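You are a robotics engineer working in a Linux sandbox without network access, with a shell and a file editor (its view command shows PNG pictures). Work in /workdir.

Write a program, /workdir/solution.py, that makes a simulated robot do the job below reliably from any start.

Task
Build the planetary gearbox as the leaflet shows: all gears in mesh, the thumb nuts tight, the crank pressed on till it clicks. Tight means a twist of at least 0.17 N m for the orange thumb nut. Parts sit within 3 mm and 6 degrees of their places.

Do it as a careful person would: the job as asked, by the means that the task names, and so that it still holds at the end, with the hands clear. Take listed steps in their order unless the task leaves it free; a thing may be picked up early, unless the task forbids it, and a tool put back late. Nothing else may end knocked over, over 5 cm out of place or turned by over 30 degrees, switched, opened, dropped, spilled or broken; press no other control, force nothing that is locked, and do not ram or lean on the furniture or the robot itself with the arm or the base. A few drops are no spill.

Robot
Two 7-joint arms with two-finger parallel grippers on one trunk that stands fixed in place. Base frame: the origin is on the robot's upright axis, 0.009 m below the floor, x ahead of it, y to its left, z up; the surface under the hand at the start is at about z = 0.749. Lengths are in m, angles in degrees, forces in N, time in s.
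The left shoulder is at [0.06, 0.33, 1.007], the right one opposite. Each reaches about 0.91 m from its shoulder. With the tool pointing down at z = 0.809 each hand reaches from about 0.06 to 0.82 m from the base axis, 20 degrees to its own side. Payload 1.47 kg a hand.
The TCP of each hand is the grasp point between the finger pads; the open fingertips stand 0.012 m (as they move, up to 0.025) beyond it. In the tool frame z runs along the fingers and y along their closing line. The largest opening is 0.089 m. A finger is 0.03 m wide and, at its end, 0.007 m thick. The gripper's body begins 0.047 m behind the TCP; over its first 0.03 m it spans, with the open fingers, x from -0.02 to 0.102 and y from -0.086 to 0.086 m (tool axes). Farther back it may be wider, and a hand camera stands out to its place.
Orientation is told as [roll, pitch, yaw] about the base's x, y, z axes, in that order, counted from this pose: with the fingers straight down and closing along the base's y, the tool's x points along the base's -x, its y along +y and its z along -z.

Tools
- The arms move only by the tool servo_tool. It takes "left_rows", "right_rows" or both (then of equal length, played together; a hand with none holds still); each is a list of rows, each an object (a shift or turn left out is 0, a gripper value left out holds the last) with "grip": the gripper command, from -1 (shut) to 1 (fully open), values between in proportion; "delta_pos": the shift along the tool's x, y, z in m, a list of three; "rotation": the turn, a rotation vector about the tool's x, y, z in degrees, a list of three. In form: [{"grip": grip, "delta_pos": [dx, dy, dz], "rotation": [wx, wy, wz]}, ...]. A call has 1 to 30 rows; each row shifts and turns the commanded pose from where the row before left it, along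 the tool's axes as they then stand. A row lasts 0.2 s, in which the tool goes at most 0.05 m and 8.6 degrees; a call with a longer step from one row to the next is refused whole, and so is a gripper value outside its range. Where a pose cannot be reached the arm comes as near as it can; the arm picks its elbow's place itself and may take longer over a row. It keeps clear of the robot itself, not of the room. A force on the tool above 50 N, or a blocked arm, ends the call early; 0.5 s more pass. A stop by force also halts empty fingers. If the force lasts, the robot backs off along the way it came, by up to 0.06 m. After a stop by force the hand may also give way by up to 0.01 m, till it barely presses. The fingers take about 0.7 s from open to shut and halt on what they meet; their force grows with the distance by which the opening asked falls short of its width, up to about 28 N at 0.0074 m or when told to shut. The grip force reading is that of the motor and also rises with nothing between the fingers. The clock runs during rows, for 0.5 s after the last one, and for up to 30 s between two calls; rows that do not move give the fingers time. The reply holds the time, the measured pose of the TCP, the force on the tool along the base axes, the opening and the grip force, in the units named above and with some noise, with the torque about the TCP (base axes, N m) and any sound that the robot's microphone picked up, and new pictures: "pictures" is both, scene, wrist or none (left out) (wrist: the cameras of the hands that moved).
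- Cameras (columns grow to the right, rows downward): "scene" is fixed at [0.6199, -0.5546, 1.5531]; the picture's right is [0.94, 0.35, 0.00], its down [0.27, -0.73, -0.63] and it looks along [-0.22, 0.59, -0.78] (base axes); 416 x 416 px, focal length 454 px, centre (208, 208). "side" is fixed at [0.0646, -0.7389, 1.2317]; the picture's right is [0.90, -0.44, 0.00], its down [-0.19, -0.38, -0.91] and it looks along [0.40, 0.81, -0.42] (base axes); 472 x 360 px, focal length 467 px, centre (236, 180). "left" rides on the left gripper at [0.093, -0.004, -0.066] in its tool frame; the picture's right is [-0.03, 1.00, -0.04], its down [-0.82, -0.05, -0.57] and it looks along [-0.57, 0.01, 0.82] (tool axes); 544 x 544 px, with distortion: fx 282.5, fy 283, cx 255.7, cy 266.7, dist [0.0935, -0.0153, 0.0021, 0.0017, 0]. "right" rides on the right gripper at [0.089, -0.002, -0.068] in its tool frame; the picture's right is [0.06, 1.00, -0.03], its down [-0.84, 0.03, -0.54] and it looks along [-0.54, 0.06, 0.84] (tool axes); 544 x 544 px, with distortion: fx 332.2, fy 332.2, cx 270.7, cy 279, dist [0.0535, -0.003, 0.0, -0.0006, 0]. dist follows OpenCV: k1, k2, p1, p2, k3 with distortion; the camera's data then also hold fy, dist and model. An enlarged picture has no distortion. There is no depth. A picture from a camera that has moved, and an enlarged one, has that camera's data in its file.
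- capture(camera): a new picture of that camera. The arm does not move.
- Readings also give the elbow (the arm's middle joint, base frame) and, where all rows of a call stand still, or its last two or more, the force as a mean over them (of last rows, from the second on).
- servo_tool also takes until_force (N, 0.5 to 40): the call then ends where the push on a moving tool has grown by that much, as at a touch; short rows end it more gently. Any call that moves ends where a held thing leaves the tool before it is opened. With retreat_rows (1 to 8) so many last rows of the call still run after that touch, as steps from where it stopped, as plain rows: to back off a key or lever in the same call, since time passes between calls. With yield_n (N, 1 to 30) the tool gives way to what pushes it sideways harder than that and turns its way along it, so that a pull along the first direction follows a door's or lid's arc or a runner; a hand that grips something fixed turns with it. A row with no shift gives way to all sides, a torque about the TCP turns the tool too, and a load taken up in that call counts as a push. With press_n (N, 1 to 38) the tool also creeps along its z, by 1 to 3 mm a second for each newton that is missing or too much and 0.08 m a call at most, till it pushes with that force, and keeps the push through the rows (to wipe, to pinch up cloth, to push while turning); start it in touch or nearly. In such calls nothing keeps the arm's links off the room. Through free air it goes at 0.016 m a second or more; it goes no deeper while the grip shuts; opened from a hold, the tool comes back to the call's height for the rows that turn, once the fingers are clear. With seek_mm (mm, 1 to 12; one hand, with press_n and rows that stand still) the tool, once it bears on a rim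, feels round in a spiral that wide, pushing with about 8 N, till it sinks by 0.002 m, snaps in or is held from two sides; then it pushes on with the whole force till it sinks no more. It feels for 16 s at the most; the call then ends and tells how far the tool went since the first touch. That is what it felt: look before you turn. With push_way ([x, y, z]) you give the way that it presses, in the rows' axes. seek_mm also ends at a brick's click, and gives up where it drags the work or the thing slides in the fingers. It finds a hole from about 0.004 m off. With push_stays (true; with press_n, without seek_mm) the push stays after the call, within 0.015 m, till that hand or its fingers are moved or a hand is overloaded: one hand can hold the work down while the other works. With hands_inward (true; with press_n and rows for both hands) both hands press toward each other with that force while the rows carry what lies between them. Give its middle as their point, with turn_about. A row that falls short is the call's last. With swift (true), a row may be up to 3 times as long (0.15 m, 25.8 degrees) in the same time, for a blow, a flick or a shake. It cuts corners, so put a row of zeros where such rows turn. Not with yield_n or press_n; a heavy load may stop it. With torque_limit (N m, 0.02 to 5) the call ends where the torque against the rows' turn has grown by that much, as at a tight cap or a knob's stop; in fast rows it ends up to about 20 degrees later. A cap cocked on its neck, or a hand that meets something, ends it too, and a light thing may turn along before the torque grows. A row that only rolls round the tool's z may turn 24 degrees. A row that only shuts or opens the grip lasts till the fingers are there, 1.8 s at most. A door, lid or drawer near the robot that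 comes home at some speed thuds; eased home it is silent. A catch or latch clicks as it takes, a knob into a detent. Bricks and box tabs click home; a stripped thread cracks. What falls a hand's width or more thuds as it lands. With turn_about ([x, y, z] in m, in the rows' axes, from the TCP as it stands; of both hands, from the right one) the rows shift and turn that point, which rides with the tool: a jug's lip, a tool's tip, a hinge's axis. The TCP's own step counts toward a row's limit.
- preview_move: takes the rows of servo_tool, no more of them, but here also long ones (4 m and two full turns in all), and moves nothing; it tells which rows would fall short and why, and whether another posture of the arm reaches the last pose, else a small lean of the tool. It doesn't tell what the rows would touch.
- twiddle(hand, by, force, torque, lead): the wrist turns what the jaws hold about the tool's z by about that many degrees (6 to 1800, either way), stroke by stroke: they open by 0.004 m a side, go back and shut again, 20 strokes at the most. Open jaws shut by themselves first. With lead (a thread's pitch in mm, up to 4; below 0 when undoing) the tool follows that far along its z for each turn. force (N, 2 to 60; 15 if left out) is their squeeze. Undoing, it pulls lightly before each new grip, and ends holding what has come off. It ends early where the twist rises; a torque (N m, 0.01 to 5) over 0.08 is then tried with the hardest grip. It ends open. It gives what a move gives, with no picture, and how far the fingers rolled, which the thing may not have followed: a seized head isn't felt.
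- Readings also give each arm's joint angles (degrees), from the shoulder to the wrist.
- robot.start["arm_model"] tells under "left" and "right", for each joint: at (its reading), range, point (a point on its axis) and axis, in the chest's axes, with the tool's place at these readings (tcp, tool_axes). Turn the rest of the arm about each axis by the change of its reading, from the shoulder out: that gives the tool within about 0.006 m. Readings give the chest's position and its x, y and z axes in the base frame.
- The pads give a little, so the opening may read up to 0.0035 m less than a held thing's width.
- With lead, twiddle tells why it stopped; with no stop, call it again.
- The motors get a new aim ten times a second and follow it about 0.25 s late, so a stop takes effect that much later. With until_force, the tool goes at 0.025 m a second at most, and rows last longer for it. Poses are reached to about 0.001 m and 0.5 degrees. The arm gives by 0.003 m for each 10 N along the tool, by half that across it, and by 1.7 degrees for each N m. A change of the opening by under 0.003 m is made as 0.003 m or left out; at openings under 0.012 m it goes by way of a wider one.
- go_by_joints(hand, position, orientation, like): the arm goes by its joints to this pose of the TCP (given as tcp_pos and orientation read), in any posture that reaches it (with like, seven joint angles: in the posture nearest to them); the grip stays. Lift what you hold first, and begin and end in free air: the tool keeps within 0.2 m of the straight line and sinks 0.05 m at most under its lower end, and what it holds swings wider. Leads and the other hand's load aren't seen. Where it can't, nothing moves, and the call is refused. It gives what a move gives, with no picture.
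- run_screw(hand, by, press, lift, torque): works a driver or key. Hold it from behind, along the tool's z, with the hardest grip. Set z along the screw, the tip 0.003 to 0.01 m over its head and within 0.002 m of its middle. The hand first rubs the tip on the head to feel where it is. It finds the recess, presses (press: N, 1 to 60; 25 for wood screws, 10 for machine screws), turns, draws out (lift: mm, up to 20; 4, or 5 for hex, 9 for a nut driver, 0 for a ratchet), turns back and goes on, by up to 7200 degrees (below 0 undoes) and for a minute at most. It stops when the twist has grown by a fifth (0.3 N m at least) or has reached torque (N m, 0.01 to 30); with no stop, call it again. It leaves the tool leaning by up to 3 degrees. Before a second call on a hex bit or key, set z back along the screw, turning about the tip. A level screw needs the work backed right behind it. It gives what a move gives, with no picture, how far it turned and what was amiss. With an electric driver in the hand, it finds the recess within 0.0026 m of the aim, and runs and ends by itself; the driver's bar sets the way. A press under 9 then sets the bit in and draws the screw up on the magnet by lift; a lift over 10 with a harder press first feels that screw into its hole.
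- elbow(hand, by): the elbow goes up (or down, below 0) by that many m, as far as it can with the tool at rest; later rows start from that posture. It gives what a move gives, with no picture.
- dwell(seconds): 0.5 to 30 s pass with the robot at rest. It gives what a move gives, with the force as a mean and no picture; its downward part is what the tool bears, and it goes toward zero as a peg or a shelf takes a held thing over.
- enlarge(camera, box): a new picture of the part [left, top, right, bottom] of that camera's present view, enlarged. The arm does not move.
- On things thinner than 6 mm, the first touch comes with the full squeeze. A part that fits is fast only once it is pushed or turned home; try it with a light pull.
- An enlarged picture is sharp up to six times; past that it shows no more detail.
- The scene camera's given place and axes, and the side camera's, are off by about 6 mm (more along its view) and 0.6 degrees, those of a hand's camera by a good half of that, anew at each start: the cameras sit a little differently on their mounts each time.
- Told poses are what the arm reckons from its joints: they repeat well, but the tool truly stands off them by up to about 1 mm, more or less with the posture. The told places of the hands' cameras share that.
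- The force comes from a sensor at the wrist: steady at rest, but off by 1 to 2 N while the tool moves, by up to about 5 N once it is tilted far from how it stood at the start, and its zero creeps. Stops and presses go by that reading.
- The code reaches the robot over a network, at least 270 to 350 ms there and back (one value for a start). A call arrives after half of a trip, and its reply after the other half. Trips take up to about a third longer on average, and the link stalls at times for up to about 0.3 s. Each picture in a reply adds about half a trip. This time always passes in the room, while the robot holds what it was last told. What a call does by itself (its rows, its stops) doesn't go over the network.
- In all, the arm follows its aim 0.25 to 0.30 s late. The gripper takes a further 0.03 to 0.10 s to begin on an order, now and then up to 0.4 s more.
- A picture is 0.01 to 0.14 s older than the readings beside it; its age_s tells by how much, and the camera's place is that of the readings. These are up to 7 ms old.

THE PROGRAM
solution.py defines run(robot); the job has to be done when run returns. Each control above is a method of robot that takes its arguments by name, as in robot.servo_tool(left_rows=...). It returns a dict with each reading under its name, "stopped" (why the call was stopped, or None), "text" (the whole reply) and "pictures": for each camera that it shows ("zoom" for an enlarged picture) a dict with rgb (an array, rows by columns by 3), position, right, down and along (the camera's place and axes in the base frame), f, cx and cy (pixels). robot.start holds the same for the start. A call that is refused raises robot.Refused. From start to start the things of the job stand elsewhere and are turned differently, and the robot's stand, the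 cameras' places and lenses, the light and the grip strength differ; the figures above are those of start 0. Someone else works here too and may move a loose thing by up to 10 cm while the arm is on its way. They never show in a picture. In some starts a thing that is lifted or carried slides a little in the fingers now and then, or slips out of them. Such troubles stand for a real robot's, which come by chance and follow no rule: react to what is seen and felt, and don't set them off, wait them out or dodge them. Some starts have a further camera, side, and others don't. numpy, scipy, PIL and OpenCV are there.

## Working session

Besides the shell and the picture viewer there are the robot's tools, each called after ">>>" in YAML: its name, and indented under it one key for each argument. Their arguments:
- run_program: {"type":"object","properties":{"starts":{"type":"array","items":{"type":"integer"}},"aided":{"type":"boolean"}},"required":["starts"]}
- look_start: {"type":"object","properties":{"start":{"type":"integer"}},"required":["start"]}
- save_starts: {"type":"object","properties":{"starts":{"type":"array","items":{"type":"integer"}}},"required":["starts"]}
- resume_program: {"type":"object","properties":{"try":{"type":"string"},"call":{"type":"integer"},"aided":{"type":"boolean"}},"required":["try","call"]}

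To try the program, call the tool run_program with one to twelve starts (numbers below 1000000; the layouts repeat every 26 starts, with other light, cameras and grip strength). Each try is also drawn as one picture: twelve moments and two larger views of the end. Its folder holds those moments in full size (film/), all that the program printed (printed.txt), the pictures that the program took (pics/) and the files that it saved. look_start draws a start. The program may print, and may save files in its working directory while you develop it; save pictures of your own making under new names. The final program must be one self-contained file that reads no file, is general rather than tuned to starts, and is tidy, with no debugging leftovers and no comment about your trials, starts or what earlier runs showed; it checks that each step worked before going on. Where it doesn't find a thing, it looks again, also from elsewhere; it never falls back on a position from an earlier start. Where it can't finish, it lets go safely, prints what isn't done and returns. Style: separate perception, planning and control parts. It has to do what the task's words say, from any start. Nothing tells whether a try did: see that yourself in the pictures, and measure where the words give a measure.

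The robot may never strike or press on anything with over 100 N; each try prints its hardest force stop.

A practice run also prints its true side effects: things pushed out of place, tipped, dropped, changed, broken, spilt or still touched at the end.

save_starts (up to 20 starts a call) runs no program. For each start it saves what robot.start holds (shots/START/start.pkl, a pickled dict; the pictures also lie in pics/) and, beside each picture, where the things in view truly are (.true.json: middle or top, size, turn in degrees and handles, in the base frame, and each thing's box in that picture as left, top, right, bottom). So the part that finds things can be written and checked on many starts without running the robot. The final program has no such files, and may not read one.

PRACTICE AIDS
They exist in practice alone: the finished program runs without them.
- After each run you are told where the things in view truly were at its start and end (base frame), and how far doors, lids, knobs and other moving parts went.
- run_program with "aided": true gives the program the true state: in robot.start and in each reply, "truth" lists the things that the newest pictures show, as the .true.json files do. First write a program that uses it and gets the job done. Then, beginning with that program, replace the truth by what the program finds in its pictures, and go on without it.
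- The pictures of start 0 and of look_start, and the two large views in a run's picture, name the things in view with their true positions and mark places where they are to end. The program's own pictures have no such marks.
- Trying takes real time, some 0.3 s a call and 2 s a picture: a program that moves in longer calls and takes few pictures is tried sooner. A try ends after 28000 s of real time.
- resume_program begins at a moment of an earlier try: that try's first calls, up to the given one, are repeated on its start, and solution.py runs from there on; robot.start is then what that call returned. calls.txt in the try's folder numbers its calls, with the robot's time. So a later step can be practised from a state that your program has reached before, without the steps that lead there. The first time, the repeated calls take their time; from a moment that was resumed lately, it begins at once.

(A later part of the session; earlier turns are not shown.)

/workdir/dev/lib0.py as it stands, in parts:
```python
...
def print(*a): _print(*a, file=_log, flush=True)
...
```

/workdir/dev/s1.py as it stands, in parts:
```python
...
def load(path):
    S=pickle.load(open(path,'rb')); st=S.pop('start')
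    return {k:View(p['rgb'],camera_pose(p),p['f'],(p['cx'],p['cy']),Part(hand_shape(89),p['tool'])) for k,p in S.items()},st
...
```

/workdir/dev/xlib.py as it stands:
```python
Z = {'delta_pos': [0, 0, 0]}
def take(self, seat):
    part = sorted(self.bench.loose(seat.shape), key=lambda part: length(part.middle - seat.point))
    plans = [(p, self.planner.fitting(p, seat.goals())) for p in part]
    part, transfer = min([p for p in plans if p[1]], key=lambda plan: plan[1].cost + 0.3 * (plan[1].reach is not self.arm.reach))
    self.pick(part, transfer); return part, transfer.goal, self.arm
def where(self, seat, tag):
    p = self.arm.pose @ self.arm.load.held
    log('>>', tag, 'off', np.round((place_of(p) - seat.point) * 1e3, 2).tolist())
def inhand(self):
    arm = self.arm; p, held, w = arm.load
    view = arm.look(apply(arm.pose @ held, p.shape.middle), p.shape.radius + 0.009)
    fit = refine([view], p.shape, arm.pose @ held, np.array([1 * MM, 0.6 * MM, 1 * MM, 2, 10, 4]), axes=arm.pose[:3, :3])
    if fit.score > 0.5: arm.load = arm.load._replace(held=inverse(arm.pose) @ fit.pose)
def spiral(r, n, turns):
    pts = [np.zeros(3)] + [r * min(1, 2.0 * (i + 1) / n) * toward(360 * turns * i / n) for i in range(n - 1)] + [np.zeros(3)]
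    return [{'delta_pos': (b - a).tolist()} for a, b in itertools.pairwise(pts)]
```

```bash
cd /workdir && cat src/50_reach.py && cat src/20_models.py && cat dev/dry.py && cat dev/st.py
```

```text
# ----------------------------------------------------------------------------------------------------------------
# Planning: what an arm reaches
# ----------------------------------------------------------------------------------------------------------------

ROW_SHIFT, ROW_TURN = 0.04, 7.5


def hand_pose(point, yaw, lean=0.0):
    """The tool at a point with its camera looking toward yaw; a lean swings the fingers toward the camera's side."""
    return level(point, yaw) @ turn(y=lean) @ FINGERS_DOWN


class Reach:
    """An arm seen as a shoulder, an elbow above the line to the wrist, and a wrist that can't turn all round."""

    UPPER_ARM, FOREARM, WRIST_OFFSET, HAND, GIRTH = 0.2977, 0.3512, 0.076, 0.247, 0.055

    def __init__(self, shoulder):
        self.shoulder = shoulder

    def bearing(self, point):
        return heading(point - self.shoulder)

    def distance(self, point):
        return length((point - self.shoulder)[:2])

    def coordinates(self, pose):
        """Place, lean (a rotation vector) and twist, which is 0 with the camera away from the shoulder."""
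        lean = swing(-UP, pose[:3, 2])
        return np.r_[place_of(pose), lean, wrap(yaw_of(turn(*-lean) @ pose) - self.bearing(place_of(pose)))]

    def pose_at(self, coordinates):
        point, lean, twist = coordinates[:3], coordinates[3:6], coordinates[6]
        return shift(point) @ turn(*lean) @ hand_pose(0, twist + self.bearing(point) + 180)

    def joints(self, pose):
        """The places of the elbow, of the wrist's joint and of the top of the hand."""
        along = pose[:3, 2]
        top = place_of(pose) - self.HAND * along
        wrist = top - self.WRIST_OFFSET * unit(np.cross(along, toward(self.bearing(top) + 90)))
        span = np.clip(length(wrist - self.shoulder), 0.1, self.UPPER_ARM + self.FOREARM)
        out = (span ** 2 + self.UPPER_ARM ** 2 - self.FOREARM ** 2) / (2 * span)
        line = unit(wrist - self.shoulder)
        rise = np.sqrt(max(self.UPPER_ARM ** 2 - out ** 2, 0)) * unit(UP - line * line[2])
        return self.shoulder + out * line + rise, wrist, top

    def strain(self, pose):
        """0 for an easy pose, 1 or more near a limit and infinite beyond it."""
        _, wrist, top = self.joints(pose)
        along, bearing = pose[:3, 2], self.bearing(top)
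        sideways, inward = (np.degrees(np.arcsin(along @ toward(bearing + angle))) for angle in (90, 180))
        stretch = 0.055 if wrist[2] < self.shoulder[2] - 0.04 else 0.045  # a low wrist draws in as the hand rises
        shares = np.array([(length(wrist - self.shoulder) - 0.59) / stretch,
                           (0.3 - min(self.distance(top), self.distance(top * [1, -1, 1]))) / 0.08,
                           (abs(self.coordinates(pose)[6]) + abs(sideways) - 125) / 33,
                           (abs(sideways) - 5) / 35, (inward - 10) / 25])
        return np.inf if shares.max() > 1 else (np.maximum(shares, 0) ** 2).sum()

    def ease(self, point):
        """The strain of working straight down on a point."""
        return self.strain(hand_pose(point + 0.03 * UP, self.bearing(point) + 180))

    def line(self, start, end, step=ROW_SHIFT):
        """The poses of the rows that lead from one pose to another."""
        first, last = self.coordinates(start), self.coordinates(end)
        count = max(1, int(np.ceil(length(last[:3] - first[:3]) / step - 1e-6)))
        while True:
            poses = [self.pose_at(stage) for stage in np.linspace(first, last, count + 1)]
            widest = max(length(turn_of(inverse(before) @ after)) for before, after in itertools.pairwise(poses))
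            if widest <= ROW_TURN:
                return poses[1:]
            count = int(np.ceil(count * widest / ROW_TURN))


# ----------------------------------------------------------------------------------------------------------------
# Models: each thing is a set of convex solids and of circles on their faces; its origin is under its axis
# ----------------------------------------------------------------------------------------------------------------

PLAIN, RED, TEAL, YELLOW, WHITE = 'plain', 'red', 'teal', 'yellow', 'white'
THIRDS = (0, 120, 240)
STUD_CIRCLE, PLANET_CIRCLE, RING_BORE = 71, 36, 51.8
PIN_TOP, STUD_TOP = 40, 75

# outward is 1 where the tint lies inside the circle, -1 where it lies around it; facing is 1 on a top face.
Circle = namedtuple('Circle', 'radius z tint outward facing at', defaults=(PLAIN, 1, 1, (0, 0)))


class Solid:
    def __init__(self, tint, corners_mm):
        self.tint = tint
        self.corners = np.array(corners_mm, float) * MM
        self.faces = np.unique(ConvexHull(self.corners).equations.round(7), axis=0)
        self.middle = self.corners.mean(axis=0)
        self.radius = length(self.corners - self.middle).max()


class Shape:
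    """period is the turn about z after which the shape looks the same, 0 for a round one."""

    def __init__(self, name, tint, period, solids, circles=()):
        self.name, self.tint, self.period, self.solids, self.circles = name, tint, period, solids, circles
        self.corners = np.vstack([solid.corners for solid in solids])
        self.height = self.corners[:, 2].max()
        self.middle = (self.corners.min(axis=0) + self.corners.max(axis=0)) / 2 * (UP if period < 360 else 1)
        self.radius = length(self.corners - self.middle).max()
        self.footprint = length((self.corners - self.middle)[:, :2]).max()
        self.middles = np.array([solid.middle for solid in solids])
        self.radii = np.array([solid.radius for solid in solids])

    @cached_property
    def cloud(self):
        """Points a few millimetres apart all over the shape."""
        points = [self.corners]
        for solid in self.solids:
            spans = zip(solid.corners.min(axis=0), solid.corners.max(axis=0))
            grid = np.array(list(itertools.product(*(np.linspace(*span, int(np.ptp(span) / (4 * MM)) + 3)
                                                     for span in spans))))
            walls = [np.c_[solid.corners[:, :2], np.full(len(solid.corners), z)] for z in np.unique(grid[:, 2])]
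            grid = np.vstack([grid, *walls])
            depth = -(grid @ solid.faces[:, :3].T + solid.faces[:, 3]).max(axis=1)
            points.append(grid[(depth > -0.1 * MM) & (depth < 1 * MM)])
        return thinned(np.vstack(points), 2 * MM)


def polar(radius, angle):
    return radius * toward(angle)[:2]


def turned(tint, profile, at=(0, 0), facets=36):
    """A solid of revolution from (radius, z) pairs."""
    fuller = 1 + (np.pi / facets) ** 2 / 3
    return Solid(tint, [(*(at + polar(radius * fuller, angle)), z)
                        for radius, z in profile for angle in np.arange(facets) * 360 / facets])


def spoke(tint, angle, corners):
    """A solid from (radius, half width, z) corners, mirrored about the ray at this angle."""
    return Solid(tint, [(*(polar(radius, angle) + polar(side * half, angle + 90)), z)
                        for radius, half, z in corners for side in (-1, 1)])


def bar(tint, angle, start, end, half, height):
    return spoke(tint, angle, [(radius, half, z) for radius in (start, end) for z in (0, height)])


def gear_body(tint, foot):
    flank = [(14.6, 1.75), (16.3, 2.1), (18, 1.8), (19.5, 1.1), (20.6, 0.4)]
    corners = [(radius, half, z) for radius, half in flank for z in (foot + 2, foot + 14)]
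    corners += [(radius, half, z) for radius, half in ((14.6, 0.6), (20.6, 0.15)) for z in (foot, foot + 16)]
    return ([turned(tint, [(14.6, foot), (15, foot + 0.4), (15, foot + 15.6), (14.6, foot + 16)])]
            + [spoke(tint, angle, corners) for angle in range(0, 360, 30)])


def base_shape():
    studs = [polar(STUD_CIRCLE, angle) for angle in THIRDS]
    solids = [turned(PLAIN, [(84, 0), (84, 13.4), (83.4, 14)], facets=120),
              turned(PLAIN, [(3.8, 14), (3.8, PIN_TOP - 2), (2.6, PIN_TOP)], facets=24)]
    solids += [turned(PLAIN, [(3, 14), (3, STUD_TOP - 1.7), (2, STUD_TOP)], at, 24) for at in studs]
    return Shape('gearbox base', PLAIN, 120, solids,
                 [Circle(2.6, PIN_TOP)] + [Circle(2, STUD_TOP, at=at) for at in studs])


def bearing_shape():
    circles = [Circle(radius, z, RED, outward, facing)
               for z, facing in ((6.7, 1), (0.3, -1)) for radius, outward in ((9.4, 1), (5.95, -1))]
    return Shape('bearing', RED, 0, [turned(PLAIN, [(10.6, 0), (11, 0.4), (11, 6.6), (10.6, 7)])], circles)


def carrier_shape():
    pins = [polar(PLANET_CIRCLE, angle) for angle in THIRDS]
    solids = [turned(WHITE, [(18, 0), (18, 9.4)])] + [bar(WHITE, angle, 0, 36, 10, 9.4) for angle in THIRDS]
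    solids += [turned(WHITE, [(10, 0), (10, 9.4)], at) for at in pins]
    solids += [turned(WHITE, [(3.8, 9.4), (3.8, 16.9), (2.6, 18.9)], at, 24) for at in pins]
    return Shape('planet carrier', WHITE, 120, solids, [Circle(5.4, 9.4, WHITE, -1), Circle(12, 0, WHITE, -1, -1)])


def ring_shape():
    lugs = [polar(STUD_CIRCLE, angle) for angle in THIRDS]
    wall = [(radius, half, z) for radius, half in ((57.3, 5.1), (62.92, 5.52)) for z in (0, 24)]
    tooth = [(radius, half, z) for radius, half in ((57.4, 2.9), (RING_BORE, 0.5)) for z in (2.8, 21.5)]
    tooth += [(radius, half, z) for radius, half in ((57.4, 1), (RING_BORE, 0.4)) for z in (0, 24)]
    solids = [spoke(TEAL, angle, corners) for angle in range(5, 360, 10) for corners in (wall, tooth)]
    solids += [bar(TEAL, angle, 60, STUD_CIRCLE, 9, 24) for angle in THIRDS]
    solids += [turned(TEAL, [(9, 0), (9, 24)], at) for at in lugs]
    return Shape('ring gear', TEAL, 120, solids, [Circle(3.4, 24, TEAL, -1, at=at) for at in lugs])


def planet_shape():
    return Shape('planet gear', YELLOW, 30, gear_body(YELLOW, 0) + [turned(YELLOW, [(9, 16), (9, 24.6), (8.6, 25)])],
                 [Circle(5.1, 25), Circle(11.9, 0, facing=-1)])


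def sun_shape():
    solids = [turned(RED, [(8, 0), (8, 27.4), (7.6, 27.8)]),
              turned(PLAIN, [(3.8, 27.8), (3.8, 54.2), (2.6, 56.2)], facets=24)]
    return Shape('sun gear', RED, 30, gear_body(RED, 1.8) + solids, [Circle(2.6, 56.2)])


def spacer_shape():
    circles = [Circle(radius, z, PLAIN, 1, facing) for radius, z, facing in
               ((7.25, 18, 1), (4.4, 18, 1), (3.3, 17.1, 1), (7.25, 0, -1), (4.4, 0, -1), (3.3, 0.9, -1))]
    return Shape('spacer', WHITE, 0, [turned(PLAIN, [(7.1, 0), (7.5, 0.4), (7.5, 17.6), (7.1, 18)])], circles)


def bridge_shape():
    ends = [polar(STUD_CIRCLE, angle) for angle in THIRDS]
    solids = [turned(TEAL, [(18, 0), (18, 9.2)])] + [bar(TEAL, angle, 0, STUD_CIRCLE, 9, 9.2) for angle in THIRDS]
    solids += [turned(TEAL, [(9, 0), (9, 9.2)], at) for at in ends]
    return Shape('bridge', TEAL, 120, solids, [Circle(11.2, 9.2)] + [Circle(3.4, 9.2, at=at) for at in ends])


def nut_shape():
    lobe = [(radius - inset, half, z) for radius, half in ((11.3, 3), (12.2, 1.3), (12.5, 0.4))
            for inset, z in ((1, 3), (0, 4), (0, 12), (1, 13))]
    solids = [turned(RED, [(7, 0), (7, 3)]), turned(RED, [(10.7, 3), (11.7, 4), (11.7, 12), (10.7, 13)])]
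    return Shape('thumb nut', RED, 30, solids + [spoke(RED, angle, lobe) for angle in range(0, 360, 30)],
                 [Circle(5.45, 13, RED, -1), Circle(3.1, 0, RED, -1, -1)])


def crank_shape():
    solids = [turned(RED, [(9.6, 0), (10, 0.4), (10, 13.1), (9.2, 14.1)]), bar(RED, 0, 0, 38, 6, 9.1),
              turned(RED, [(7.5, 0), (7.5, 9.1), (6.05, 10.6)], (38, 0)),
              turned(RED, [(6.05, 10.6), (7.3, 27), (6.6, 28.7), (4.5, 30)], (38, 0))]
    return Shape('crank', RED, 360, solids, [Circle(5.1, 0, facing=-1)])


def tip_shape(name, radius, point):
    """The end of a pin."""
    return Shape(name, PLAIN, 0, [turned(PLAIN, [(radius, 0), (radius, 12.1), (point, 14)], facets=24)],
                 [Circle(point, 14)])


PIN, STUD = tip_shape('pin', 3.8, 2.6), tip_shape('stud', 3, 2)
BASE, BEARING, CARRIER, RING, PLANET = base_shape(), bearing_shape(), carrier_shape(), ring_shape(), planet_shape()
SUN, SPACER, BRIDGE, NUT, CRANK = sun_shape(), spacer_shape(), bridge_shape(), nut_shape(), crank_shape()
KIT = {BASE: 1, BEARING: 5, CARRIER: 1, RING: 1, PLANET: 3, SUN: 1, SPACER: 3, BRIDGE: 1, NUT: 3, CRANK: 1}
TWO_FACED = (BEARING, SPACER)

# The turns about its own x by which a part can come to rest.
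RESTS = {PLANET: (90, 142, 180), SUN: (90, 114), SPACER: (90,), NUT: (90, 180), CRANK: (90, -90),
         CARRIER: (180,), BEARING: (90,)}


def both_ways(*headings):
    return [toward(angle + half_turn) for half_turn in (0, 180) for angle in headings]


# Where the jaws can shut on a thing: the middle between them, the directions of their closing line, the width, and
# the span of heights that the pads may touch. A hold with a drawback serves only for moving a part about.
Hold = namedtuple('Hold', 'at lines width low high drawback', defaults=(0,))
ANY_WAY, BETWEEN_TEETH, END_TO_END = both_ways(*range(0, 180, 15)), both_ways(*range(15, 180, 30)), (UP, -UP)
AXIS = (0, 0)
HOLDS = {
    BASE: [Hold(AXIS, ANY_WAY, 7.6, 20, 38)],
    BEARING: [Hold(AXIS, ANY_WAY, 22, 1.6, 7), Hold(AXIS, END_TO_END, 7, 3.5, 3.5, 1)],
    CARRIER: [Hold(polar(33, angle), both_ways(angle + 90), 20, 2, 9.4) for angle in THIRDS],
    RING: [Hold(polar(56.5, lug + angle), both_ways(lug + angle), 13, low, 24)
           for lug in THIRDS for angle in (30, 40, 60, 80, 90) for low in (12.5, 19)],
    PLANET: [Hold(AXIS, ANY_WAY, 18, 17.6, 25), Hold(AXIS, BETWEEN_TEETH, 40, 2, 14, 0.1),
             Hold(AXIS, END_TO_END, 25, 12.5, 12.5, 1)],
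    SUN: [Hold(AXIS, ANY_WAY, 16, 19.8, 27.8), Hold(AXIS, BETWEEN_TEETH, 40, 2, 16, 0.1),
          Hold(AXIS, ANY_WAY, 7.6, 32, 52, 1)],
    SPACER: [Hold(AXIS, ANY_WAY, 15, 4, 18), Hold(AXIS, ANY_WAY, 15, 8, 18), Hold(AXIS, END_TO_END, 18, 9, 9, 1)],
    BRIDGE: [Hold(polar(34, angle), both_ways(angle + 90), 18, 1.8, 9.2) for angle in THIRDS],
    NUT: [Hold(AXIS, BETWEEN_TEETH, 24.3, 4, 12), Hold(AXIS, ANY_WAY, 24.6, 4, 12, 0.3),
          Hold(AXIS, END_TO_END, 13, 6.5, 6.5, 1)],
    CRANK: [Hold(AXIS, both_ways(90), 20, 3, 14), Hold((17.75, 0), both_ways(0), 55.5, 1.6, 14, 0.1),
            Hold((38, 0), ANY_WAY, 14.2, 15, 28, 2), Hold(AXIS, END_TO_END, 14, 7, 7, 1)],
}
RING_LUGS = [Hold(polar(STUD_CIRCLE, lug), both_ways(lug + 90), 18, 2, 24) for lug in THIRDS]

FULL_GAP, LETTING_GO = 0.089, 0.007


def fingertip(gap):
    """How far the fingertips stand beyond the TCP at this opening; they swing on 55 mm links."""
    return np.sqrt(0.055 ** 2 - (gap / 2 - 0.009) ** 2) - 0.0298


@lru_cache(maxsize=None)
def hand_boxes(gap):
    """The hand as boxes in the tool frame, each as its lowest and highest corner."""
    pad, tip = gap / 2 / MM, fingertip(gap) / MM
    finger = [((-15, pad, tip - 48), (15, pad + 7, tip)),
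              ((-12, pad + 7, tip - 48), (12, pad + 14, tip - 12.5)),
              ((-13, pad + 2, tip - 56), (13, pad + 27, tip - 39)),
              ((-13, pad + 2, -70), (13, 63 + 0.55 * pad, tip - 56))]
    mirrored = [((x0, -y1, z0), (x1, -y0, z1)) for (x0, y0, z0), (x1, y1, z1) in finger]
    body = [((-22, -52, -78), (33, 52, -36)), ((-57, -52, -125), (40, 52, -78)),
            ((-42, -55, -200), (42, 55, -125)), ((33, -8, -125), (90, 8, -85)), ((72, -17, -102), (116, 17, -58))]
    return np.array(finger + mirrored + body) * MM


@lru_cache(maxsize=None)
def hand_shape(gap_mm):
    return Shape('hand', PLAIN, 360, [Solid(PLAIN, box_corners([box]) / MM) for box in hand_boxes(gap_mm * MM)[:9]])


class Part:
    """A thing as last seen. Once it is built in, host is the thing that it rides on."""

    def __init__(self, shape, pose):
        self.shape, self.pose, self.host = shape, pose, None

    @property
    def middle(self):
        return apply(self.pose, self.shape.middle)

    @property
    def cloud(self):
        return apply(self.pose, self.shape.cloud)

    @property
    def bottom(self):
        return apply(self.pose, self.shape.corners)[:, 2].min()

    @property
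    def upright(self):
        return tilt_of(self.pose) < 25


def lying(shape, tilt):
    """The pose of a shape that rests on the plane z = 0 with this tilt, its middle over the origin."""
    pose = turn(x=tilt) @ turn(z=15 if tilt and shape.period == 30 else 0) @ shift(-shape.middle)
    return raised(pose, -apply(pose, shape.corners)[:, 2].min())


"""planning only: dry.py RUN"""
exec(open('/workdir/dev/st.py').read())
for f in sorted(glob.glob('/workdir/src/[78]*.py')): exec(open(f).read())
import time,sys
np.set_printoptions(precision=3,suppress=True,linewidth=200)
def dry(b,P,verbose=True):
    J=Builder.__new__(Builder); J.bench,J.planner=b,P; J.seat=next_seat(b); T0=[time.time()]; n=[0]
    class A: reach=P.reaches[0]
    J.arm=A
    def say(*a):
        n[0]+=1
        if verbose: print(*a,'%.1fs'%(time.time()-T0[0]))
        T0[0]=time.time()
    def d(part,t): return part.shape.name,part.middle[:2],'LR'[t.reach is not P.reaches[0]],'lean %.0f c%.1f w%.0f'%(lean_of(part.pose@t.grasp.tool),t.cost,t.grasp.width*1e3),place_of(t.goal)[:2]
    def shift_part(part,t):
        say('shift',*d(part,t)); b.put(part,t.goal)
        if tilt_of(t.goal)<45: part.pose=level([*place_of(part.pose)[:2],b.table],yaw_of(part.pose))
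    def rake(ring,h):
        say('RAKE',h.part.shape.name,h.part.middle[:2],*d(ring,h.transfer),h.pull,place_of(h.transfer.grasp.tool),'gc%.2f'%h.transfer.grasp.cost,[p.shape.name for p in P.in_the_way(h.ground,h.part,ring)]); h.part.pose=shift(h.pull*.95)@h.part.pose
    J.shift_part,J.rake,J.free_hand,J.pick=shift_part,rake,lambda:0,lambda *a:0
    J.draw_base_near(); J.gather()
    if verbose: plot(b)
    while J.seat:
        part,t=J.fetch(J.seat); part.pose=t.goal; b.settle(part,J.seat); J.seat=next_seat(b)
    return n[0]
if __name__=='__main__':
    V,F,S=load_run(sys.argv[1]); b=bench_from(S[min(S)]); print('done',dry(b,Planner(b,RS)))
exec(open('/workdir/dev/show.py').read().split("if __name__")[0])
def state(run,call=None):
    V,F,S=load_run(run); d=S[call or max(S)]; b=bench_from(d); return b,Planner(b,RS),V,F
def plot(b,extra=(),out='/workdir/v/a.png',k=700):
    im=np.full((int(1.05*k),int(1.8*k),3),255,np.uint8); px=lambda p:(int((0.9-p[1])*k),int((1.2-p[0])*k))
    for p in b.clutter[np.argsort(b.clutter[:,2])]: c=int(max(0,220-(p[2]-b.table)*1200)); cv2.circle(im,px(p),4,(c,c,c),-1)
    for q in b.parts:
        for p in q.cloud[::3]: cv2.circle(im,px(p),1,{RED:(0,0,255),TEAL:(160,160,0),YELLOW:(0,190,220),WHITE:(255,150,150),PLAIN:(60,60,60)}[q.shape.tint],-1)
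    for p in extra: cv2.circle(im,px(p),3,(0,200,0),-1)
    cv2.imwrite(out,im); return im
```

```bash
cd /workdir && cat src/70_control.py
```

```text
# ----------------------------------------------------------------------------------------------------------------
# Control: one arm with its gripper and camera
# ----------------------------------------------------------------------------------------------------------------

TOUCH, CREEP = 2.2, 1.2 * MM  # the force that counts as a touch, and the row's length while feeling for it


class Setback(Exception):
    """A step didn't go as planned; it may be tried anew."""


# held is the part's pose in the tool frame, refuge a pose on the bench in which it can be set down.
Load = namedtuple('Load', 'part held width refuge')


def camera_pose(picture):
    pose = shift(picture['position'])
    axes = np.transpose([picture[axis] for axis in ('right', 'down', 'along')])
    pose[:3, :3] = Rotation.from_matrix(axes).as_matrix()
    return pose


def grip_row(gap):
    return {'grip': float(min(2 * gap / FULL_GAP - 1, 1))}


def rows_along(start, poses):
    """The rows through some poses, and the pose in which they truly end, for the robot rounds each row."""
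    rows = []
    for pose in poses:
        step = inverse(start) @ pose
        move, rotation = place_of(step).round(4), turn_of(step).round(2)
        rows.append({'delta_pos': move.tolist(), 'rotation': rotation.tolist()})
        start = start @ shift(move) @ turn(*rotation)
    return rows, start


class Arm:
    """aim is the commanded pose, from which each row starts, and pose the measured one."""

    def __init__(self, robot, side):
        self.robot, self.side = robot, side
        start = robot.start
        self.reach = Reach(start['chest position'] + np.array(start['arm_model'][side]['point'][0]))
        self.outward = np.sign(self.reach.shoulder[1])
        self.pose = self.force = self.twist = self.gap = self.clicked = self.angles = None
        self.lens = start['pictures'][side]
        self.mounts, self.mount_error = [], np.eye(4)
        self.read_mount()
        self.aim = self.pose
        self.table = None
        self.load = None

    @property
    def height(self):
        return self.pose[2, 3]

    @property
    def mount(self):
        """The camera's pose on the hand. Readings are a little off, differently in each place, so this is a mean."""
        return np.mean(self.mounts, axis=0)

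    @property
    def holding(self):
        return self.load is not None and self.gap > self.load.width - 4 * MM

    @property
    def is_wound_up(self):
        """Whether the upper arm or the wrist has rolled far round. The arm then reaches less and is less true."""
        return abs(self.angles[2]) > 55 or abs(self.angles[4]) > 100

    def check_load(self):
        if self.load and not self.holding:
            raise Setback(f'the {self.load.part.shape.name} has left the fingers')

    def read(self, reply):
        orientation = Rotation.from_euler('xyz', reply[f'{self.side}_orientation'], degrees=True)
        self.pose = shift(reply[f'{self.side}_tcp_pos']) @ turn(*orientation.as_rotvec(degrees=True)) @ FINGERS_DOWN
        self.force, self.twist = np.array(reply[f'{self.side}_wrist_force']), reply[f'{self.side}_wrist_torque'][2]
        self.gap, self.angles = reply[f'{self.side}_finger_gap'], reply[f'{self.side}_joint angles']
        self.clicked = any(sound in reply['text'] for sound in ('snap', 'click'))
        return reply

    def send(self, rows, **options):
        return self.read(self.robot.servo_tool(**{f'{self.side}_rows': rows}, **options))

    def read_mount(self):
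        """Takes note of the camera's pose on the hand, as told at rest in this place."""
        reply = self.send([{'delta_pos': [0, 0, 0]}], pictures='wrist')
        self.mounts.append(inverse(self.pose) @ camera_pose(reply['pictures'][self.side]))

    def follow(self, poses, gap=None, **options):
        """Sets the fingers if asked, and goes through the poses, one to a row. Tells whether it got to the last."""
        for first in range(0, len(poses), 29):
            rows, end = rows_along(self.aim, poses[first:first + 29])
            reply = self.send(rows if gap is None else [grip_row(gap), *rows], **options)
            lag = inverse(end) @ self.pose
            is_short = length(place_of(lag)) > 3 * MM or length(turn_of(lag)) > 1
            if reply['stopped'] or (is_short and 'out of reach' in reply['text']):
                self.aim = self.pose
                self.check_load()
                return False
            share = np.clip(length(place_of(lag)) / (8 * MM), 0.1, 1) * (length(self.force) < TOUCH)
            self.aim = end @ shift(share * place_of(lag)) @ turn(*share * turn_of(lag))
            self.check_load()
        return True

    def move(self, *goals, step=ROW_SHIFT, **options):
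        legs = itertools.pairwise([self.aim, *goals])
        return self.follow([pose for leg in legs for pose in self.reach.line(*leg, step)], **options)

    def roll(self, start, angle, **options):
        """Goes to a pose close by and rolls round the tool's axis from there."""
        angles = np.linspace(0, angle, int(np.ceil(abs(angle) / 23)) + 1)
        return self.follow([start @ turn(z=stage) for stage in angles], **options)

    def lower(self, goal, force=TOUCH, step=CREEP):
        """Goes down to a pose, or till something pushes back. Tells whether it got there."""
        arrived = self.move(goal, step=step, until_force=force)
        if not arrived:
            self.aim = raised(goal, self.height - goal[2, 3])
        return arrived

    def sink(self, goal, beyond=2.5 * MM):
        """Eases down to a pose and a little beyond, giving way to a push from the side, till it gets no further.
        Tells how far above the pose it ends."""
        below = raised(goal, -beyond)
        for _ in range(15):
            before = self.height
            if self.lower(below) or not goal[2, 3] + 1 * MM < self.height < before - 0.3 * MM:
                break
            below = shift(0.15 * MM * self.force * [1, 1, 0]) @ below
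        return self.height - goal[2, 3]

    def press(self, force):
        """Pushes straight down till something clicks or the force is reached. Under load the arm would swing away
        from its shoulder and tilt, so each step aims against that."""
        start, inward, sunk = self.aim, -toward(self.reach.bearing(place_of(self.pose))), 0.0
        for _ in range(25):
            before, step = self.height, min(4 * MM, (force + 2.5 - self.force[2]) * 0.35 * MM)
            aside = 0.4 * max(step - sunk - 1 * MM, 0) * inward
            aside += 0.15 * MM * self.force + 0.5 * (place_of(start) - place_of(self.pose))
            righted = turn(*0.7 * turn_of(start @ inverse(self.pose))) @ self.aim
            went = self.follow([placed(righted, place_of(self.aim) + np.r_[aside[:2], -step])])
            sunk = before - self.height
            if not went or self.clicked or self.force[2] > force:
                return

    def unwind_to(self, pose):
        """Goes to a pose by the joints, into the posture with the elbow up."""
        orientation = Rotation.from_matrix((pose @ FINGERS_DOWN)[:3, :3]).as_euler('xyz', degrees=True)
        try:
            self.read(self.robot.go_by_joints(hand=self.side, position=place_of(pose).tolist(),
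                                              orientation=orientation.tolist(), like=[0, 20, 0, 85, 0, 35, 0]))
        except self.robot.Refused:
            self.read(self.robot.elbow(hand=self.side, by=0.2))
        self.aim = self.pose

    def back_off(self, goal, **options):
        """Leaves a contact for a pose close by. The robot halts a move as the contact ends, so it is asked again."""
        return any(self.move(goal, step=8 * MM, **options) for _ in range(3))

    def open_to(self, gap):
        if abs(gap - self.gap) > 2 * MM or self.load:
            self.send([grip_row(gap)])
        self.load = None

    def shut(self):
        self.send([grip_row(0)])

    def boxes(self):
        """The hand and what it holds as boxes in the tool frame."""
        boxes = hand_boxes(round(self.gap, 3))
        if self.load:
            corners = apply(self.load.held, self.load.part.shape.corners)
            boxes = np.concatenate([boxes, [[corners.min(axis=0), corners.max(axis=0)]]])
        return boxes

    def look(self, point=None, radius=None):
        """A view of all that the camera sees, or of a ball about a point."""
        size = np.array(self.lens['rgb'].shape[1::-1])
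        centre, half = size / 2, size.min() / 2
        if point is not None:
            local = apply(inverse(self.pose @ self.mount @ self.mount_error), point)
            slope = local[:2] / max(local[2], 0.02)
            bulge = np.polyval([self.lens['dist'][1], self.lens['dist'][0], 1], min(slope @ slope, 1))
            half = np.clip(self.lens['f'] * bulge * radius / max(local[2], 0.02), half / 6, half)
            centre = np.clip([self.lens['cx'], self.lens['cy']] + self.lens['f'] * bulge * slope, half, size - half)
        box = np.clip(np.r_[centre - half, centre + half], 0, np.r_[size, size])
        picture = self.robot.enlarge(camera=self.side, box=box.tolist())['pictures']['zoom']
        told = camera_pose(picture)
        self.pose = told @ inverse(self.mount)
        return View(picture['rgb'], told @ self.mount_error, picture['f'], (picture['cx'], picture['cy']),
                    Part(hand_shape(round(self.gap / MM)), self.pose))


# ----------------------------------------------------------------------------------------------------------------
# Control: the two arms, of which one works while the other waits at its side
# ----------------------------------------------------------------------------------------------------------------

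ALOFT = 1.12


class Crew:
    def __init__(self, robot):
        self.bench = Bench()
        self.arms = [Arm(robot, side) for side in ('left', 'right')]
        self.planner = Planner(self.bench, [arm.reach for arm in self.arms])

    def park(self, arm):
        self.go_aloft(arm, hand_pose([0.3, 0.5 * arm.outward, ALOFT], 150 * arm.outward))

    def go_aloft(self, arm, pose):
        """Takes an arm to a pose above everything, drawing it in as it rises. One that gets stuck is unwound."""
        for _ in range(3):
            point, stage = place_of(arm.aim), arm.reach.coordinates(arm.aim)
            drawn_in = point - max(0.0, arm.reach.distance(point) - 0.57) * toward(arm.reach.bearing(point))
            stage[:6] = *drawn_in[:2], ALOFT, *arm.reach.coordinates(pose)[3:6]
            way_up = [raised(arm.aim, max(0.0, ALOFT - 0.24 - point[2])), arm.reach.pose_at(stage)]
            if arm.move(*(way_up if point[2] < ALOFT - 0.02 else ()), pose):
                return
            if arm.height > ALOFT - 0.1:
                arm.unwind_to(pose)
        raise Setback('an arm stopped on its way up')

    def call(self, reach):
        """Makes the arm with this reach the working one."""
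        arm = next(arm for arm in self.arms if arm.reach is reach)
        if self.arm is not arm:
            self.park(self.arm)
        if arm.table is not None:
            self.bench.set_table(arm.table)
        self.arm = arm
        return arm

    def fail(self, pose, reason):
        self.planner.failures.append((self.arm.reach, pose))
        raise Setback(reason)

    def unwind(self):
        ahead = hand_pose([0.66, self.arm.reach.shoulder[1], ALOFT], 180, 40)
        self.go_aloft(self.arm, ahead)
        self.arm.unwind_to(shift([0.09, 0, 0.03]) @ ahead)

    def go(self, pose):
        """Takes the hand to a pose by a clear route. An arm that winds up on the way is unwound and sent again,
        unless it has got there with a load."""
        arm = self.arm
        for last_try in (False, True):
            went = arm.move(*self.planner.route(arm.reach, arm.aim, pose, arm.boxes(), arm.load and arm.load.part))
            if last_try or not arm.is_wound_up or (went and arm.load):
                break
            self.unwind()
        if not went:
            self.fail(pose, 'the arm stopped on its way')

    def go_to_look(self, point, radius, like):
        """Takes the camera to where it sees a ball well, the hand turned much like a given pose, and looks."""
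        arm = self.arm
        poses = self.planner.viewpoints(arm.reach, arm.mount, point, radius, like, arm.boxes(),
                                        arm.load and arm.load.part)
        pose = next(poses, None)
        if pose is None:
            self.fail(like, 'there is no place to look from')
        self.go(pose)
        return arm.look(point, radius)
```

```bash
cd /workdir && cat src/75_scout.py
```

```text
# ----------------------------------------------------------------------------------------------------------------
# The job: finding things
# ----------------------------------------------------------------------------------------------------------------

# The scores from which a fit is believed: of a part that is expected, of a new one, and without a second look.
LIKELY, SURE, BEYOND_DOUBT = 0.45, 0.55, 0.72

# How far a held part may be from where it is thought to be: three shifts and three turns in the tool's axes.
AS_GRASPED = np.array([0.6 * MM, 0.6 * MM, 0.2 * MM, 0.3, 0.3, 4])
AS_CARRIED = np.array([0.2 * MM, 0.4 * MM, 1.5 * MM, 0.3, 2, 2])
AS_SLID = np.array([1.5 * MM, 1 * MM, 5 * MM, 1, 10, 6])

# Sets of turns and leans of the hand for looking round a spot; each search takes the next set.
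SIDES = (((-110, 0), (0, 20), (0, 0), (110, 0)), ((-120, 0), (0, 0), (120, 0)),
         ((-140, 0), (-50, 0), (50, 0), (140, 20)))


class Scout(Crew):
    def __init__(self, robot):
        super().__init__(robot)
        self.sides = itertools.cycle(SIDES)

    def stations(self):
        return [(arm, hand_pose([x, y * arm.outward, ALOFT], 180, lean)) for arm in self.arms
                for x, y, lean in ((0.4, 0.13, 20), (0.62, 0.13, 35), (0.62, 0.4, 35), (0.4, 0.4, 20))]

    def scan(self, view, tumbled, wanted=None):
        """Looks closely at each patch that may be a missing part, and takes note of the best fits.
        Gives the parts found with their views."""
        bench, found = self.bench, []
        plan = PlanView(view, bench.table)

        def is_in_the_open(patch):
            return bench.margin(patch.middle) > -0.3 and not (tumbled and bench.is_screened(view.eye, patch.middle))

        def fits_of(tint):
            for patch in plan.patches(tint, bench.parts):
                shapes = [shape for shape in bench.missing() if could_be(patch, shape)]
                if shapes and (wanted or is_in_the_open)(patch):
                    close = self.arm.look(patch.middle, 1.25 * patch.radius + 0.025)
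                    yield *identify(close, patch, shapes, bench.table, tumbled, bench.near(patch.middle, 0.1)), close

        for tint in (PLAIN, TEAL, YELLOW, RED, WHITE):
            fits = fits_of(tint) if any(shape.tint == tint for shape in bench.missing()) else ()
            for shape, fit, close in sorted(fits, key=lambda option: -option[1].score):
                part = Part(shape, fit.pose)
                if fit.score > SURE and close.frames(part.cloud).mean() > 0.6 and bench.add(part):
                    found.append((self.arm, part, close))
        return found

    def confirm(self, part):
        """Keeps a find only if it is also seen well from close by, from two sides."""
        self.bench.parts.remove(part)
        with contextlib.suppress(Setback):
            views = list(self.look_round(part.middle, part.shape.radius + 18 * MM, ((-50, 0), (50, 0))))
            others, spread = self.neighbours(part), resting(4 * MM, 0 if part.upright else 5)
            guess = search(views[0], part.shape, all_turns(part.shape, part.pose), 12 * MM, others)[0].pose
            fit = refine(views, part.shape, guess, spread, others=others, radius=4 * MM)
            part.pose = fit.pose
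            if fit.score > SURE and self.bench.add(part):
                self.bench.lay_down(part)

    def sweep(self, tumbled):
        """Looks for the missing parts in all that the camera sees now."""
        for _, part, _ in self.scan(self.arm.look(), tumbled):
            self.confirm(part)

    def survey_from(self, pose, eyes):
        """Scans the part of the bench that is nearer to this station than to the others. Gives a view, the points
        that two views side by side have shown, and the parts found."""
        arm, bench, views = self.arm, self.bench, []
        for side in (-0.025, 0.025):
            self.go_aloft(arm, shift(side * (pose @ arm.mount)[:3, 0]) @ pose)
            arm.read_mount()
            views.append(arm.look())
        points, eye = stereo_points(*views), place_of(pose @ arm.mount)
        if bench.table is None:
            bench.table = commonest_height(points) - 5 * MM

        def is_near_and_low(patch):
            heights = points[length((points - patch.middle)[:, :2]) < patch.radius + 0.01, 2] - bench.table
            return (length(eye - patch.middle) < length(eyes - patch.middle).min() + 0.03
                    and len(heights) > 5 and np.median(heights) < 0.04)

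        return views[0], points, self.scan(views[1], False, is_near_and_low)

    def survey(self):
        """Finds the kit and the clutter, and how the cameras sit on the hands."""
        bench, stations, clouds, found = self.bench, self.stations(), [], []
        eyes = np.array([place_of(pose @ arm.mount) for arm, pose in stations])
        for arm in self.arms:
            self.park(arm)
        for arm, pose in stations:
            self.call(arm.reach)
            view, points, parts = self.survey_from(pose, eyes)
            clouds.append((arm, view, points))
            found += parts
        if not bench.all(BEARING):
            raise Setback('the bearings are nowhere to be seen')
        bench.take_stock(np.vstack([points for _, _, points in clouds]))
        for arm in sorted(self.arms, key=lambda arm: arm is not self.arm):
            self.calibrate(self.call(arm.reach))
        self.call(self.arm.reach)
        for arm, part, view in found:
            view.camera = view.camera @ arm.mount_error
            guess = raised(part.pose, bench.table - part.bottom)
            fit = locate(view, part.shape, [guess], 15 * MM, resting(0.1 * MM, 0 if part.upright else 5))
            part.pose = fit.pose if fit.score > SURE else guess
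            if fit.score < BEYOND_DOUBT:
                self.confirm(part)
        self.search_all_over(tumbled=False)
        if not bench.all(BASE):
            raise Setback('the base is nowhere to be seen')
        bench.take_stock(np.vstack([apply(view.camera @ arm.mount_error @ inverse(view.camera), points)
                                    for arm, view, points in clouds]))

    def calibrate(self, arm):
        """Finds how the camera sits on the hand, and the bench's height, by looking at a bearing from all sides."""
        work = (self.bench.all(BASE) + self.bench.parts)[0].middle
        marks = sorted(self.bench.all(BEARING),
                       key=lambda part: abs(arm.reach.distance(part.middle) - 0.52) + length(part.middle - work) / 3)
        for mark, tolerance in zip(itertools.cycle(marks), (1.3, 1.5, 1.8, 2.2, 3, 3)):
            views, points = [], []
            for tool in self.planner.round_trip(arm.reach, arm.mount, mark.middle, arm.boxes()):
                with contextlib.suppress(Setback):
                    self.go(tool)
                    arm.read_mount()
                    view = arm.look(mark.middle, 0.03)
                    fit = locate(view, BEARING, [mark.pose], 16 * MM, resting(0.02))
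                    if fit.score > SURE:
                        views.append(view)
                        points.append(place_of(fit.pose))
            if len(views) >= 6:
                error, place, scatter = calibrate(views, points)
                if scatter < tolerance:
                    arm.mount_error, arm.table = error, place[2]
                    return
        raise Setback('a camera could not be calibrated')

    def search_all_over(self, tumbled):
        """Looks for the missing parts from one station after the other."""
        for arm, pose in sorted(self.stations(), key=lambda station: station[0] is not self.arm):
            if self.bench.missing():
                self.go_aloft(self.call(arm.reach), pose)
                self.sweep(tumbled)

    def look_round(self, spot, radius, sides):
        """Views of a ball from one side after the other, by the nearer arm, as long as a part is missing."""
        reach = min(self.planner.reaches, key=lambda reach: reach.distance(spot) - 0.1 * (reach is self.arm.reach))
        for yaw, lean in sides:
            if self.bench.missing():
                self.call(reach)
                yield self.go_to_look(spot, radius, hand_pose(0, reach.bearing(spot) + 180 + yaw, lean))

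    def search_gearbox(self):
        """Looks for the missing parts on and in the gearbox."""
        bench = self.bench
        views = list(self.look_round(bench.base.middle, 0.115, next(self.sides)))
        self.find_gears()
        for shape in bench.missing():
            known = bench.near(bench.base.middle, 0.2)
            for point in likely_places(views, shape, known, bench.base):
                fit = fit_freely(views, shape, all_attitudes(shape, point), known)
                if fit.score > SURE and bench.add(Part(shape, right_way_up(shape, fit.pose))):
                    break

    def search(self):
        """Looks for the missing parts: round where they were last seen or else round the gearbox, then all over."""
        bench = self.bench
        spots, bench.last_seen = bench.last_seen or [place_of(bench.base.pose)], []
        if bench.missing() and length(spots - place_of(bench.base.pose)).min() < BASE.footprint + 0.08:
            self.search_gearbox()
        for spot in spots:
            for _ in self.look_round(spot, 0.15, next(self.sides)[::-1]):
                self.sweep(tumbled=True)
        self.search_all_over(tumbled=True)

    def neighbours(self, part, *left_out):
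        """What may hide a part: the things round it and what the hand holds."""
        load = self.arm.load
        held = [Part(load.part.shape, self.arm.pose @ load.held)] if load else []
        return held + [other for other in self.bench.near(part.middle, 0.1, part)
                       if other not in (load and load.part, *left_out)]

    def refit(self, view, part, radius, turns=False):
        """Moves a part to where a view shows it, if that is near where it was. Tells whether it is."""
        guesses = all_turns(part.shape, part.pose) if turns else [part.pose]
        fit = locate(view, part.shape, guesses, radius, resting(0.1 * MM, 0 if part.upright else 3),
                     self.neighbours(part))
        if fit.score > LIKELY:
            moved = self.bench.base if part is self.bench.landmark else part
            self.bench.put(moved, nearest_alike(part.shape, fit.pose, part.pose) @ inverse(part.pose) @ moved.pose)
        return fit.score > LIKELY

    def find_part(self, part, like):
        """Measures a loose part from close by."""
        view = self.go_to_look(part.middle, part.shape.radius + 12 * MM, like)
        if part is self.bench.base:
            self.find_gearbox()
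        elif not (self.refit(view, part, 8 * MM, tilt_of(part.pose) < 5) or self.refit(view, part, 15 * MM, True)):
            self.bench.lose(part, part.middle)
            raise Setback(f'the {part.shape.name} is not where it was')

    def find_gearbox(self):
        """Measures how the gearbox stands, from where the hand is or else from further off. Gives the view."""
        bench = self.bench
        view = self.arm.look(bench.base.middle, 0.105)
        for yaw in (0, 90, -90, 90):
            if view.frames(bench.landmark.cloud).mean() < 0.6 or yaw:
                view = self.go_to_look(bench.base.middle, 0.105, self.arm.aim)
            if self.refit(view, bench.landmark, 15 * MM, True):
                return view
            self.refit(self.go_to_look(bench.base.middle, 0.16, turn(z=yaw) @ self.arm.aim), bench.landmark, 0.11, True)
        raise Setback('the gearbox is not where it was')

    def find_gears(self):
        """Measures how the gearbox stands and how its open gears are turned."""
        bench, view = self.bench, self.find_gearbox()
        if not bench.fitted(SUN):
            for part in bench.fitted(CARRIER) + bench.fitted(PLANET):
                self.refit(view, part, 4 * MM, True)

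    def find_pin(self, seat):
        """Measures the pin of a seat from close by, where it can be seen."""
        guide = seat.guide
        view = self.arm.look(seat.at_height(seat.entry - 5 * MM), 0.022)
        fit = locate_nearby(view, guide, self.neighbours(guide, seat.host))
        if fit.score > SURE:
            self.bench.put(seat.host, shift(place_of(fit.pose) - place_of(guide.pose)) @ seat.host.pose)

    def find_load(self, spread=AS_CARRIED):
        """Measures how the part sits in the fingers. Depth is poorly seen, so only a move across the view counts."""
        arm = self.arm
        shape, axes, expected = arm.load.part.shape, arm.pose[:3, :3], arm.pose @ arm.load.held
        view = arm.look(apply(expected, shape.middle), shape.radius + 10 * MM)
        others = self.bench.near(place_of(expected), 0.2, arm.load.part)
        fit = refine([view], shape, expected, spread, axes=axes, others=others, radius=2 * MM)
        if fit.score < 0.7:
            pivot = shift(apply(arm.pose, (fingertip(arm.gap) - 4 * MM) * UP))
            guesses = [raised(pivot @ turn(*angle * axes[:, 1]) @ inverse(pivot) @ expected, -drop * MM)
                       for angle, drop in itertools.product((-14, -7, 0, 7, 14), (0, 3, 6))]
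            slid = max((refine([view], shape, rough.pose, AS_SLID, expected, axes, others)
                        for rough in search(view, shape, guesses, 6 * MM, others)[:3]), key=lambda fit: fit.score)
            fit = slid if slid.score > fit.score + 0.1 else fit
        if fit.score < LIKELY:
            raise Setback(f'the {shape.name} sits badly in the fingers')
        pose = nearest_alike(shape, fit.pose, expected)
        if view.apparent_move(shape, expected, pose) > 0.25 * MM:
            arm.load = arm.load._replace(held=inverse(arm.pose) @ pose)

    def inspect(self, part):
        """Measures the place, height and tilt of a part that was just let go, from two sides at least."""
        arm, radius = self.arm, part.shape.radius + 10 * MM
        views = [arm.look(part.middle, radius)]
        for yaw in (0, 60, -120):
            views.append(self.go_to_look(part.middle, radius, turn(z=yaw) @ arm.aim))
            others, fits = self.neighbours(part), []
            for rise in (0, -2 * MM, 2 * MM):
                guesses = all_turns(part.shape, level(place_of(part.pose) + rise * UP, yaw_of(part.pose)))
                guess = search(views[-1], part.shape, guesses, (10 if yaw else 4) * MM, others)[0].pose
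                fits.append(refine(views[-2:], part.shape, guess, resting(0.01, 3), others=others, radius=2 * MM))
            fit = max(fits, key=lambda fit: fit.score)
            if fit.score > LIKELY:
                part.pose = nearest_alike(part.shape, fit.pose, part.pose)
                return
        self.bench.lose(part, part.middle)
        raise Setback(f'the {part.shape.name} is not where it was put')
```

```bash
cd /workdir && timeout 500 python3 dev/dry.py 045_start42 2>&1 | tail -30; cat dev/mk.py; ls runs | tail -20
```

```text
shift bearing [0.605 0.089] L lean 0 c2.6 w22 [0.64 0.31] 3.0s
shift bearing [0.641 0.189] L lean -0 c3.2 w22 [ 0.61 -0.02] 2.7s
shift gearbox base [0.758 0.134] L lean 15 c0.6 w8 [0.645 0.175] 1.4s
RAKE bearing [0.926 0.03 ] ring gear [0.71  0.394] L lean 40 c7.4 w18 [0.89  0.029] [-0.122 -0.004 -0.   ] [-0.046  0.079  0.032] gc1.66 ['bridge'] 15.4s
shift thumb nut [0.909 0.187] L lean 45 c5.0 w24 [0.7  0.29] 9.8s
RAKE bearing [0.942 0.117] ring gear [0.71  0.394] L lean 25 c6.6 w18 [0.911 0.117] [-0.087 -0.001 -0.   ] [-0.045  0.078  0.032] gc1.45 [] 9.2s
shift planet carrier [0.938 0.263] L lean 35 c6.9 w20 [0.77 0.26] 5.3s
shift bearing [0.811 0.026] L lean 35 c4.0 w22 [0.64 0.31] 2.1s
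shift planet gear [ 0.656 -0.149] R lean -0 c2.8 w40 [0.61 0.  ] 2.0s
shift planet gear [0.908 0.498] L lean 55 c4.2 w18 [0.65 0.35] 0.6s
Traceback (most recent call last):
  File "/workdir/dev/dry.py", line 27, in <module>
    V,F,S=load_run(sys.argv[1]); b=bench_from(S[min(S)]); print('done',dry(b,Planner(b,RS)))
                                                                       ~~~^^^^^^^^^^^^^^^^^
  File "/workdir/dev/dry.py", line 24, in dry
    part,t=J.fetch(J.seat); part.pose=t.goal; b.settle(part,J.seat); J.seat=next_seat(b)
           ~~~~~~~^^^^^^^^
  File "<string>", line 165, in fetch
Setback: no planet gear can be got at
"""mk.py [final] [stop=N] [from=runs/X:CALL] [exp=file]"""
import sys,glob,pickle,base64,zlib
o=dict(a.split('=') if '=' in a else (a,1) for a in sys.argv[1:])
s=''.join(open(f).read() for f in sorted(glob.glob('/workdir/src/*.py')))
if 'final' not in o:
    st=None
    if 'from' in o:
        d,c=o['from'].split(':'); f=open('/workdir/runs/'+d+'/fits.pkl','rb')
        while True:
            k,i,v=pickle.load(f)
            if k=='state' and i==int(c): st=base64.b64encode(zlib.compress(pickle.dumps(dict(v,calls=i)))).decode(); break
    s+='\nSTOP = %s\nSTATE = %r\n'%(o.get('stop',99),st)+open('/workdir/dev/hook.py').read()
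    if 'exp' in o: s+=open('/workdir/dev/xlib.py').read()+open(o['exp']).read()
compile(s,'solution.py','exec'); open('/workdir/solution.py','w').write(s)
047_start58
047_start60
047_start64
047_start73
047_start77
047_start85
047_start93
048_start52
048_start53
048_start56
048_start61
048_start62
048_start63
048_start64
048_start65
048_start66
048_start67
048_start69
048_start77
049_start42
```

View /workdir/v/a.png

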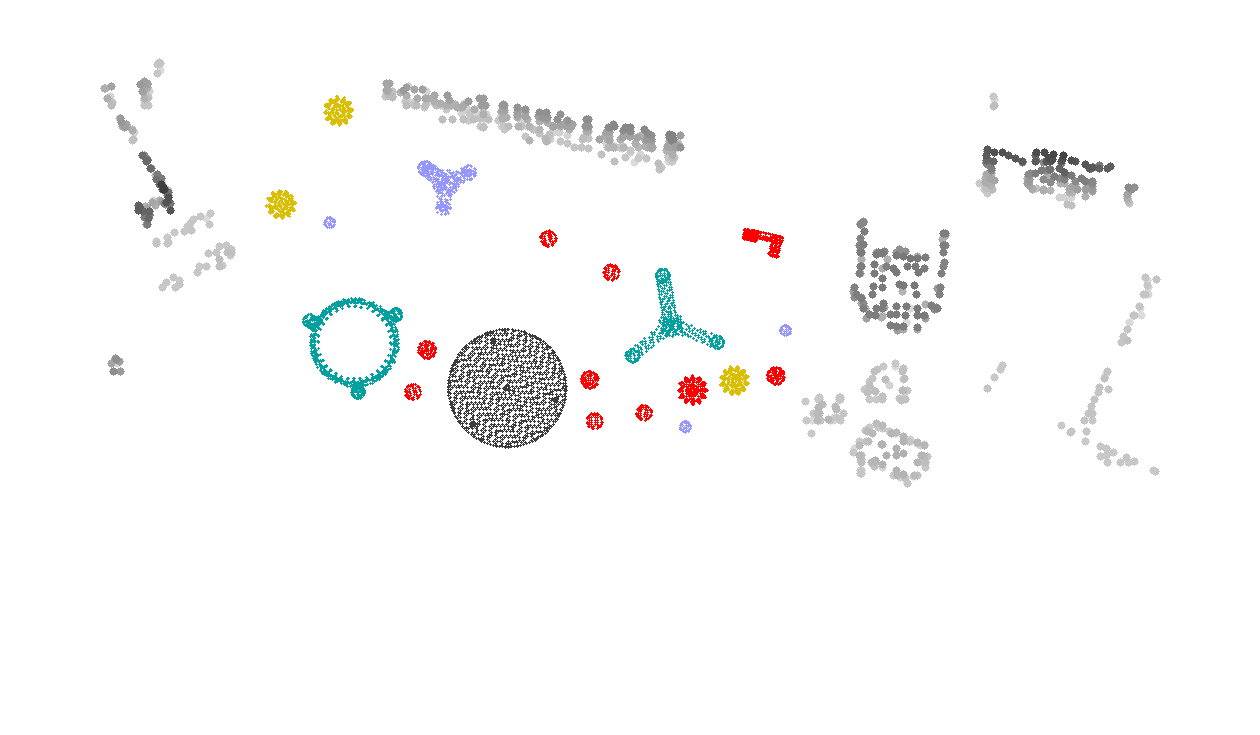

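```bash
cd /workdir && python3 - <<'E'
import json,glob,numpy as np
for s in (16,42,68,94,33):
    seen={}
    for f in glob.glob(f'shots/{s}/**/*.true.json',recursive=True):
        d=json.load(open(f))
        L=d if isinstance(d,list) else d.get('things',d)
        for t in (L if isinstance(L,list) else L.values()):
            p=t.get('middle') or t.get('top')
            seen[(t['name'],tuple(np.round(p,3)))]=p
    print(s,len(seen))
    for (n,_),p in seen.items():
        d=min(np.hypot(p[0]-.06,p[1]-y) for y in(.33,-.33))
        if d>0.8 or 'base' in n or 'ring g' in n: print('   ',n,np.round(p[:2],3),round(d,3))
E
```

```text
Traceback (most recent call last):
  File "<stdin>", line 9, in <module>
    return _wrapfunc(a, 'round', decimals=decimals, out=out)
    return _wrapit(obj, method, *args, **kwds)
    result = getattr(arr, method)(*args, **kwds)
TypeError: unsupported operand type(s) for *: 'NoneType' and 'float'
```

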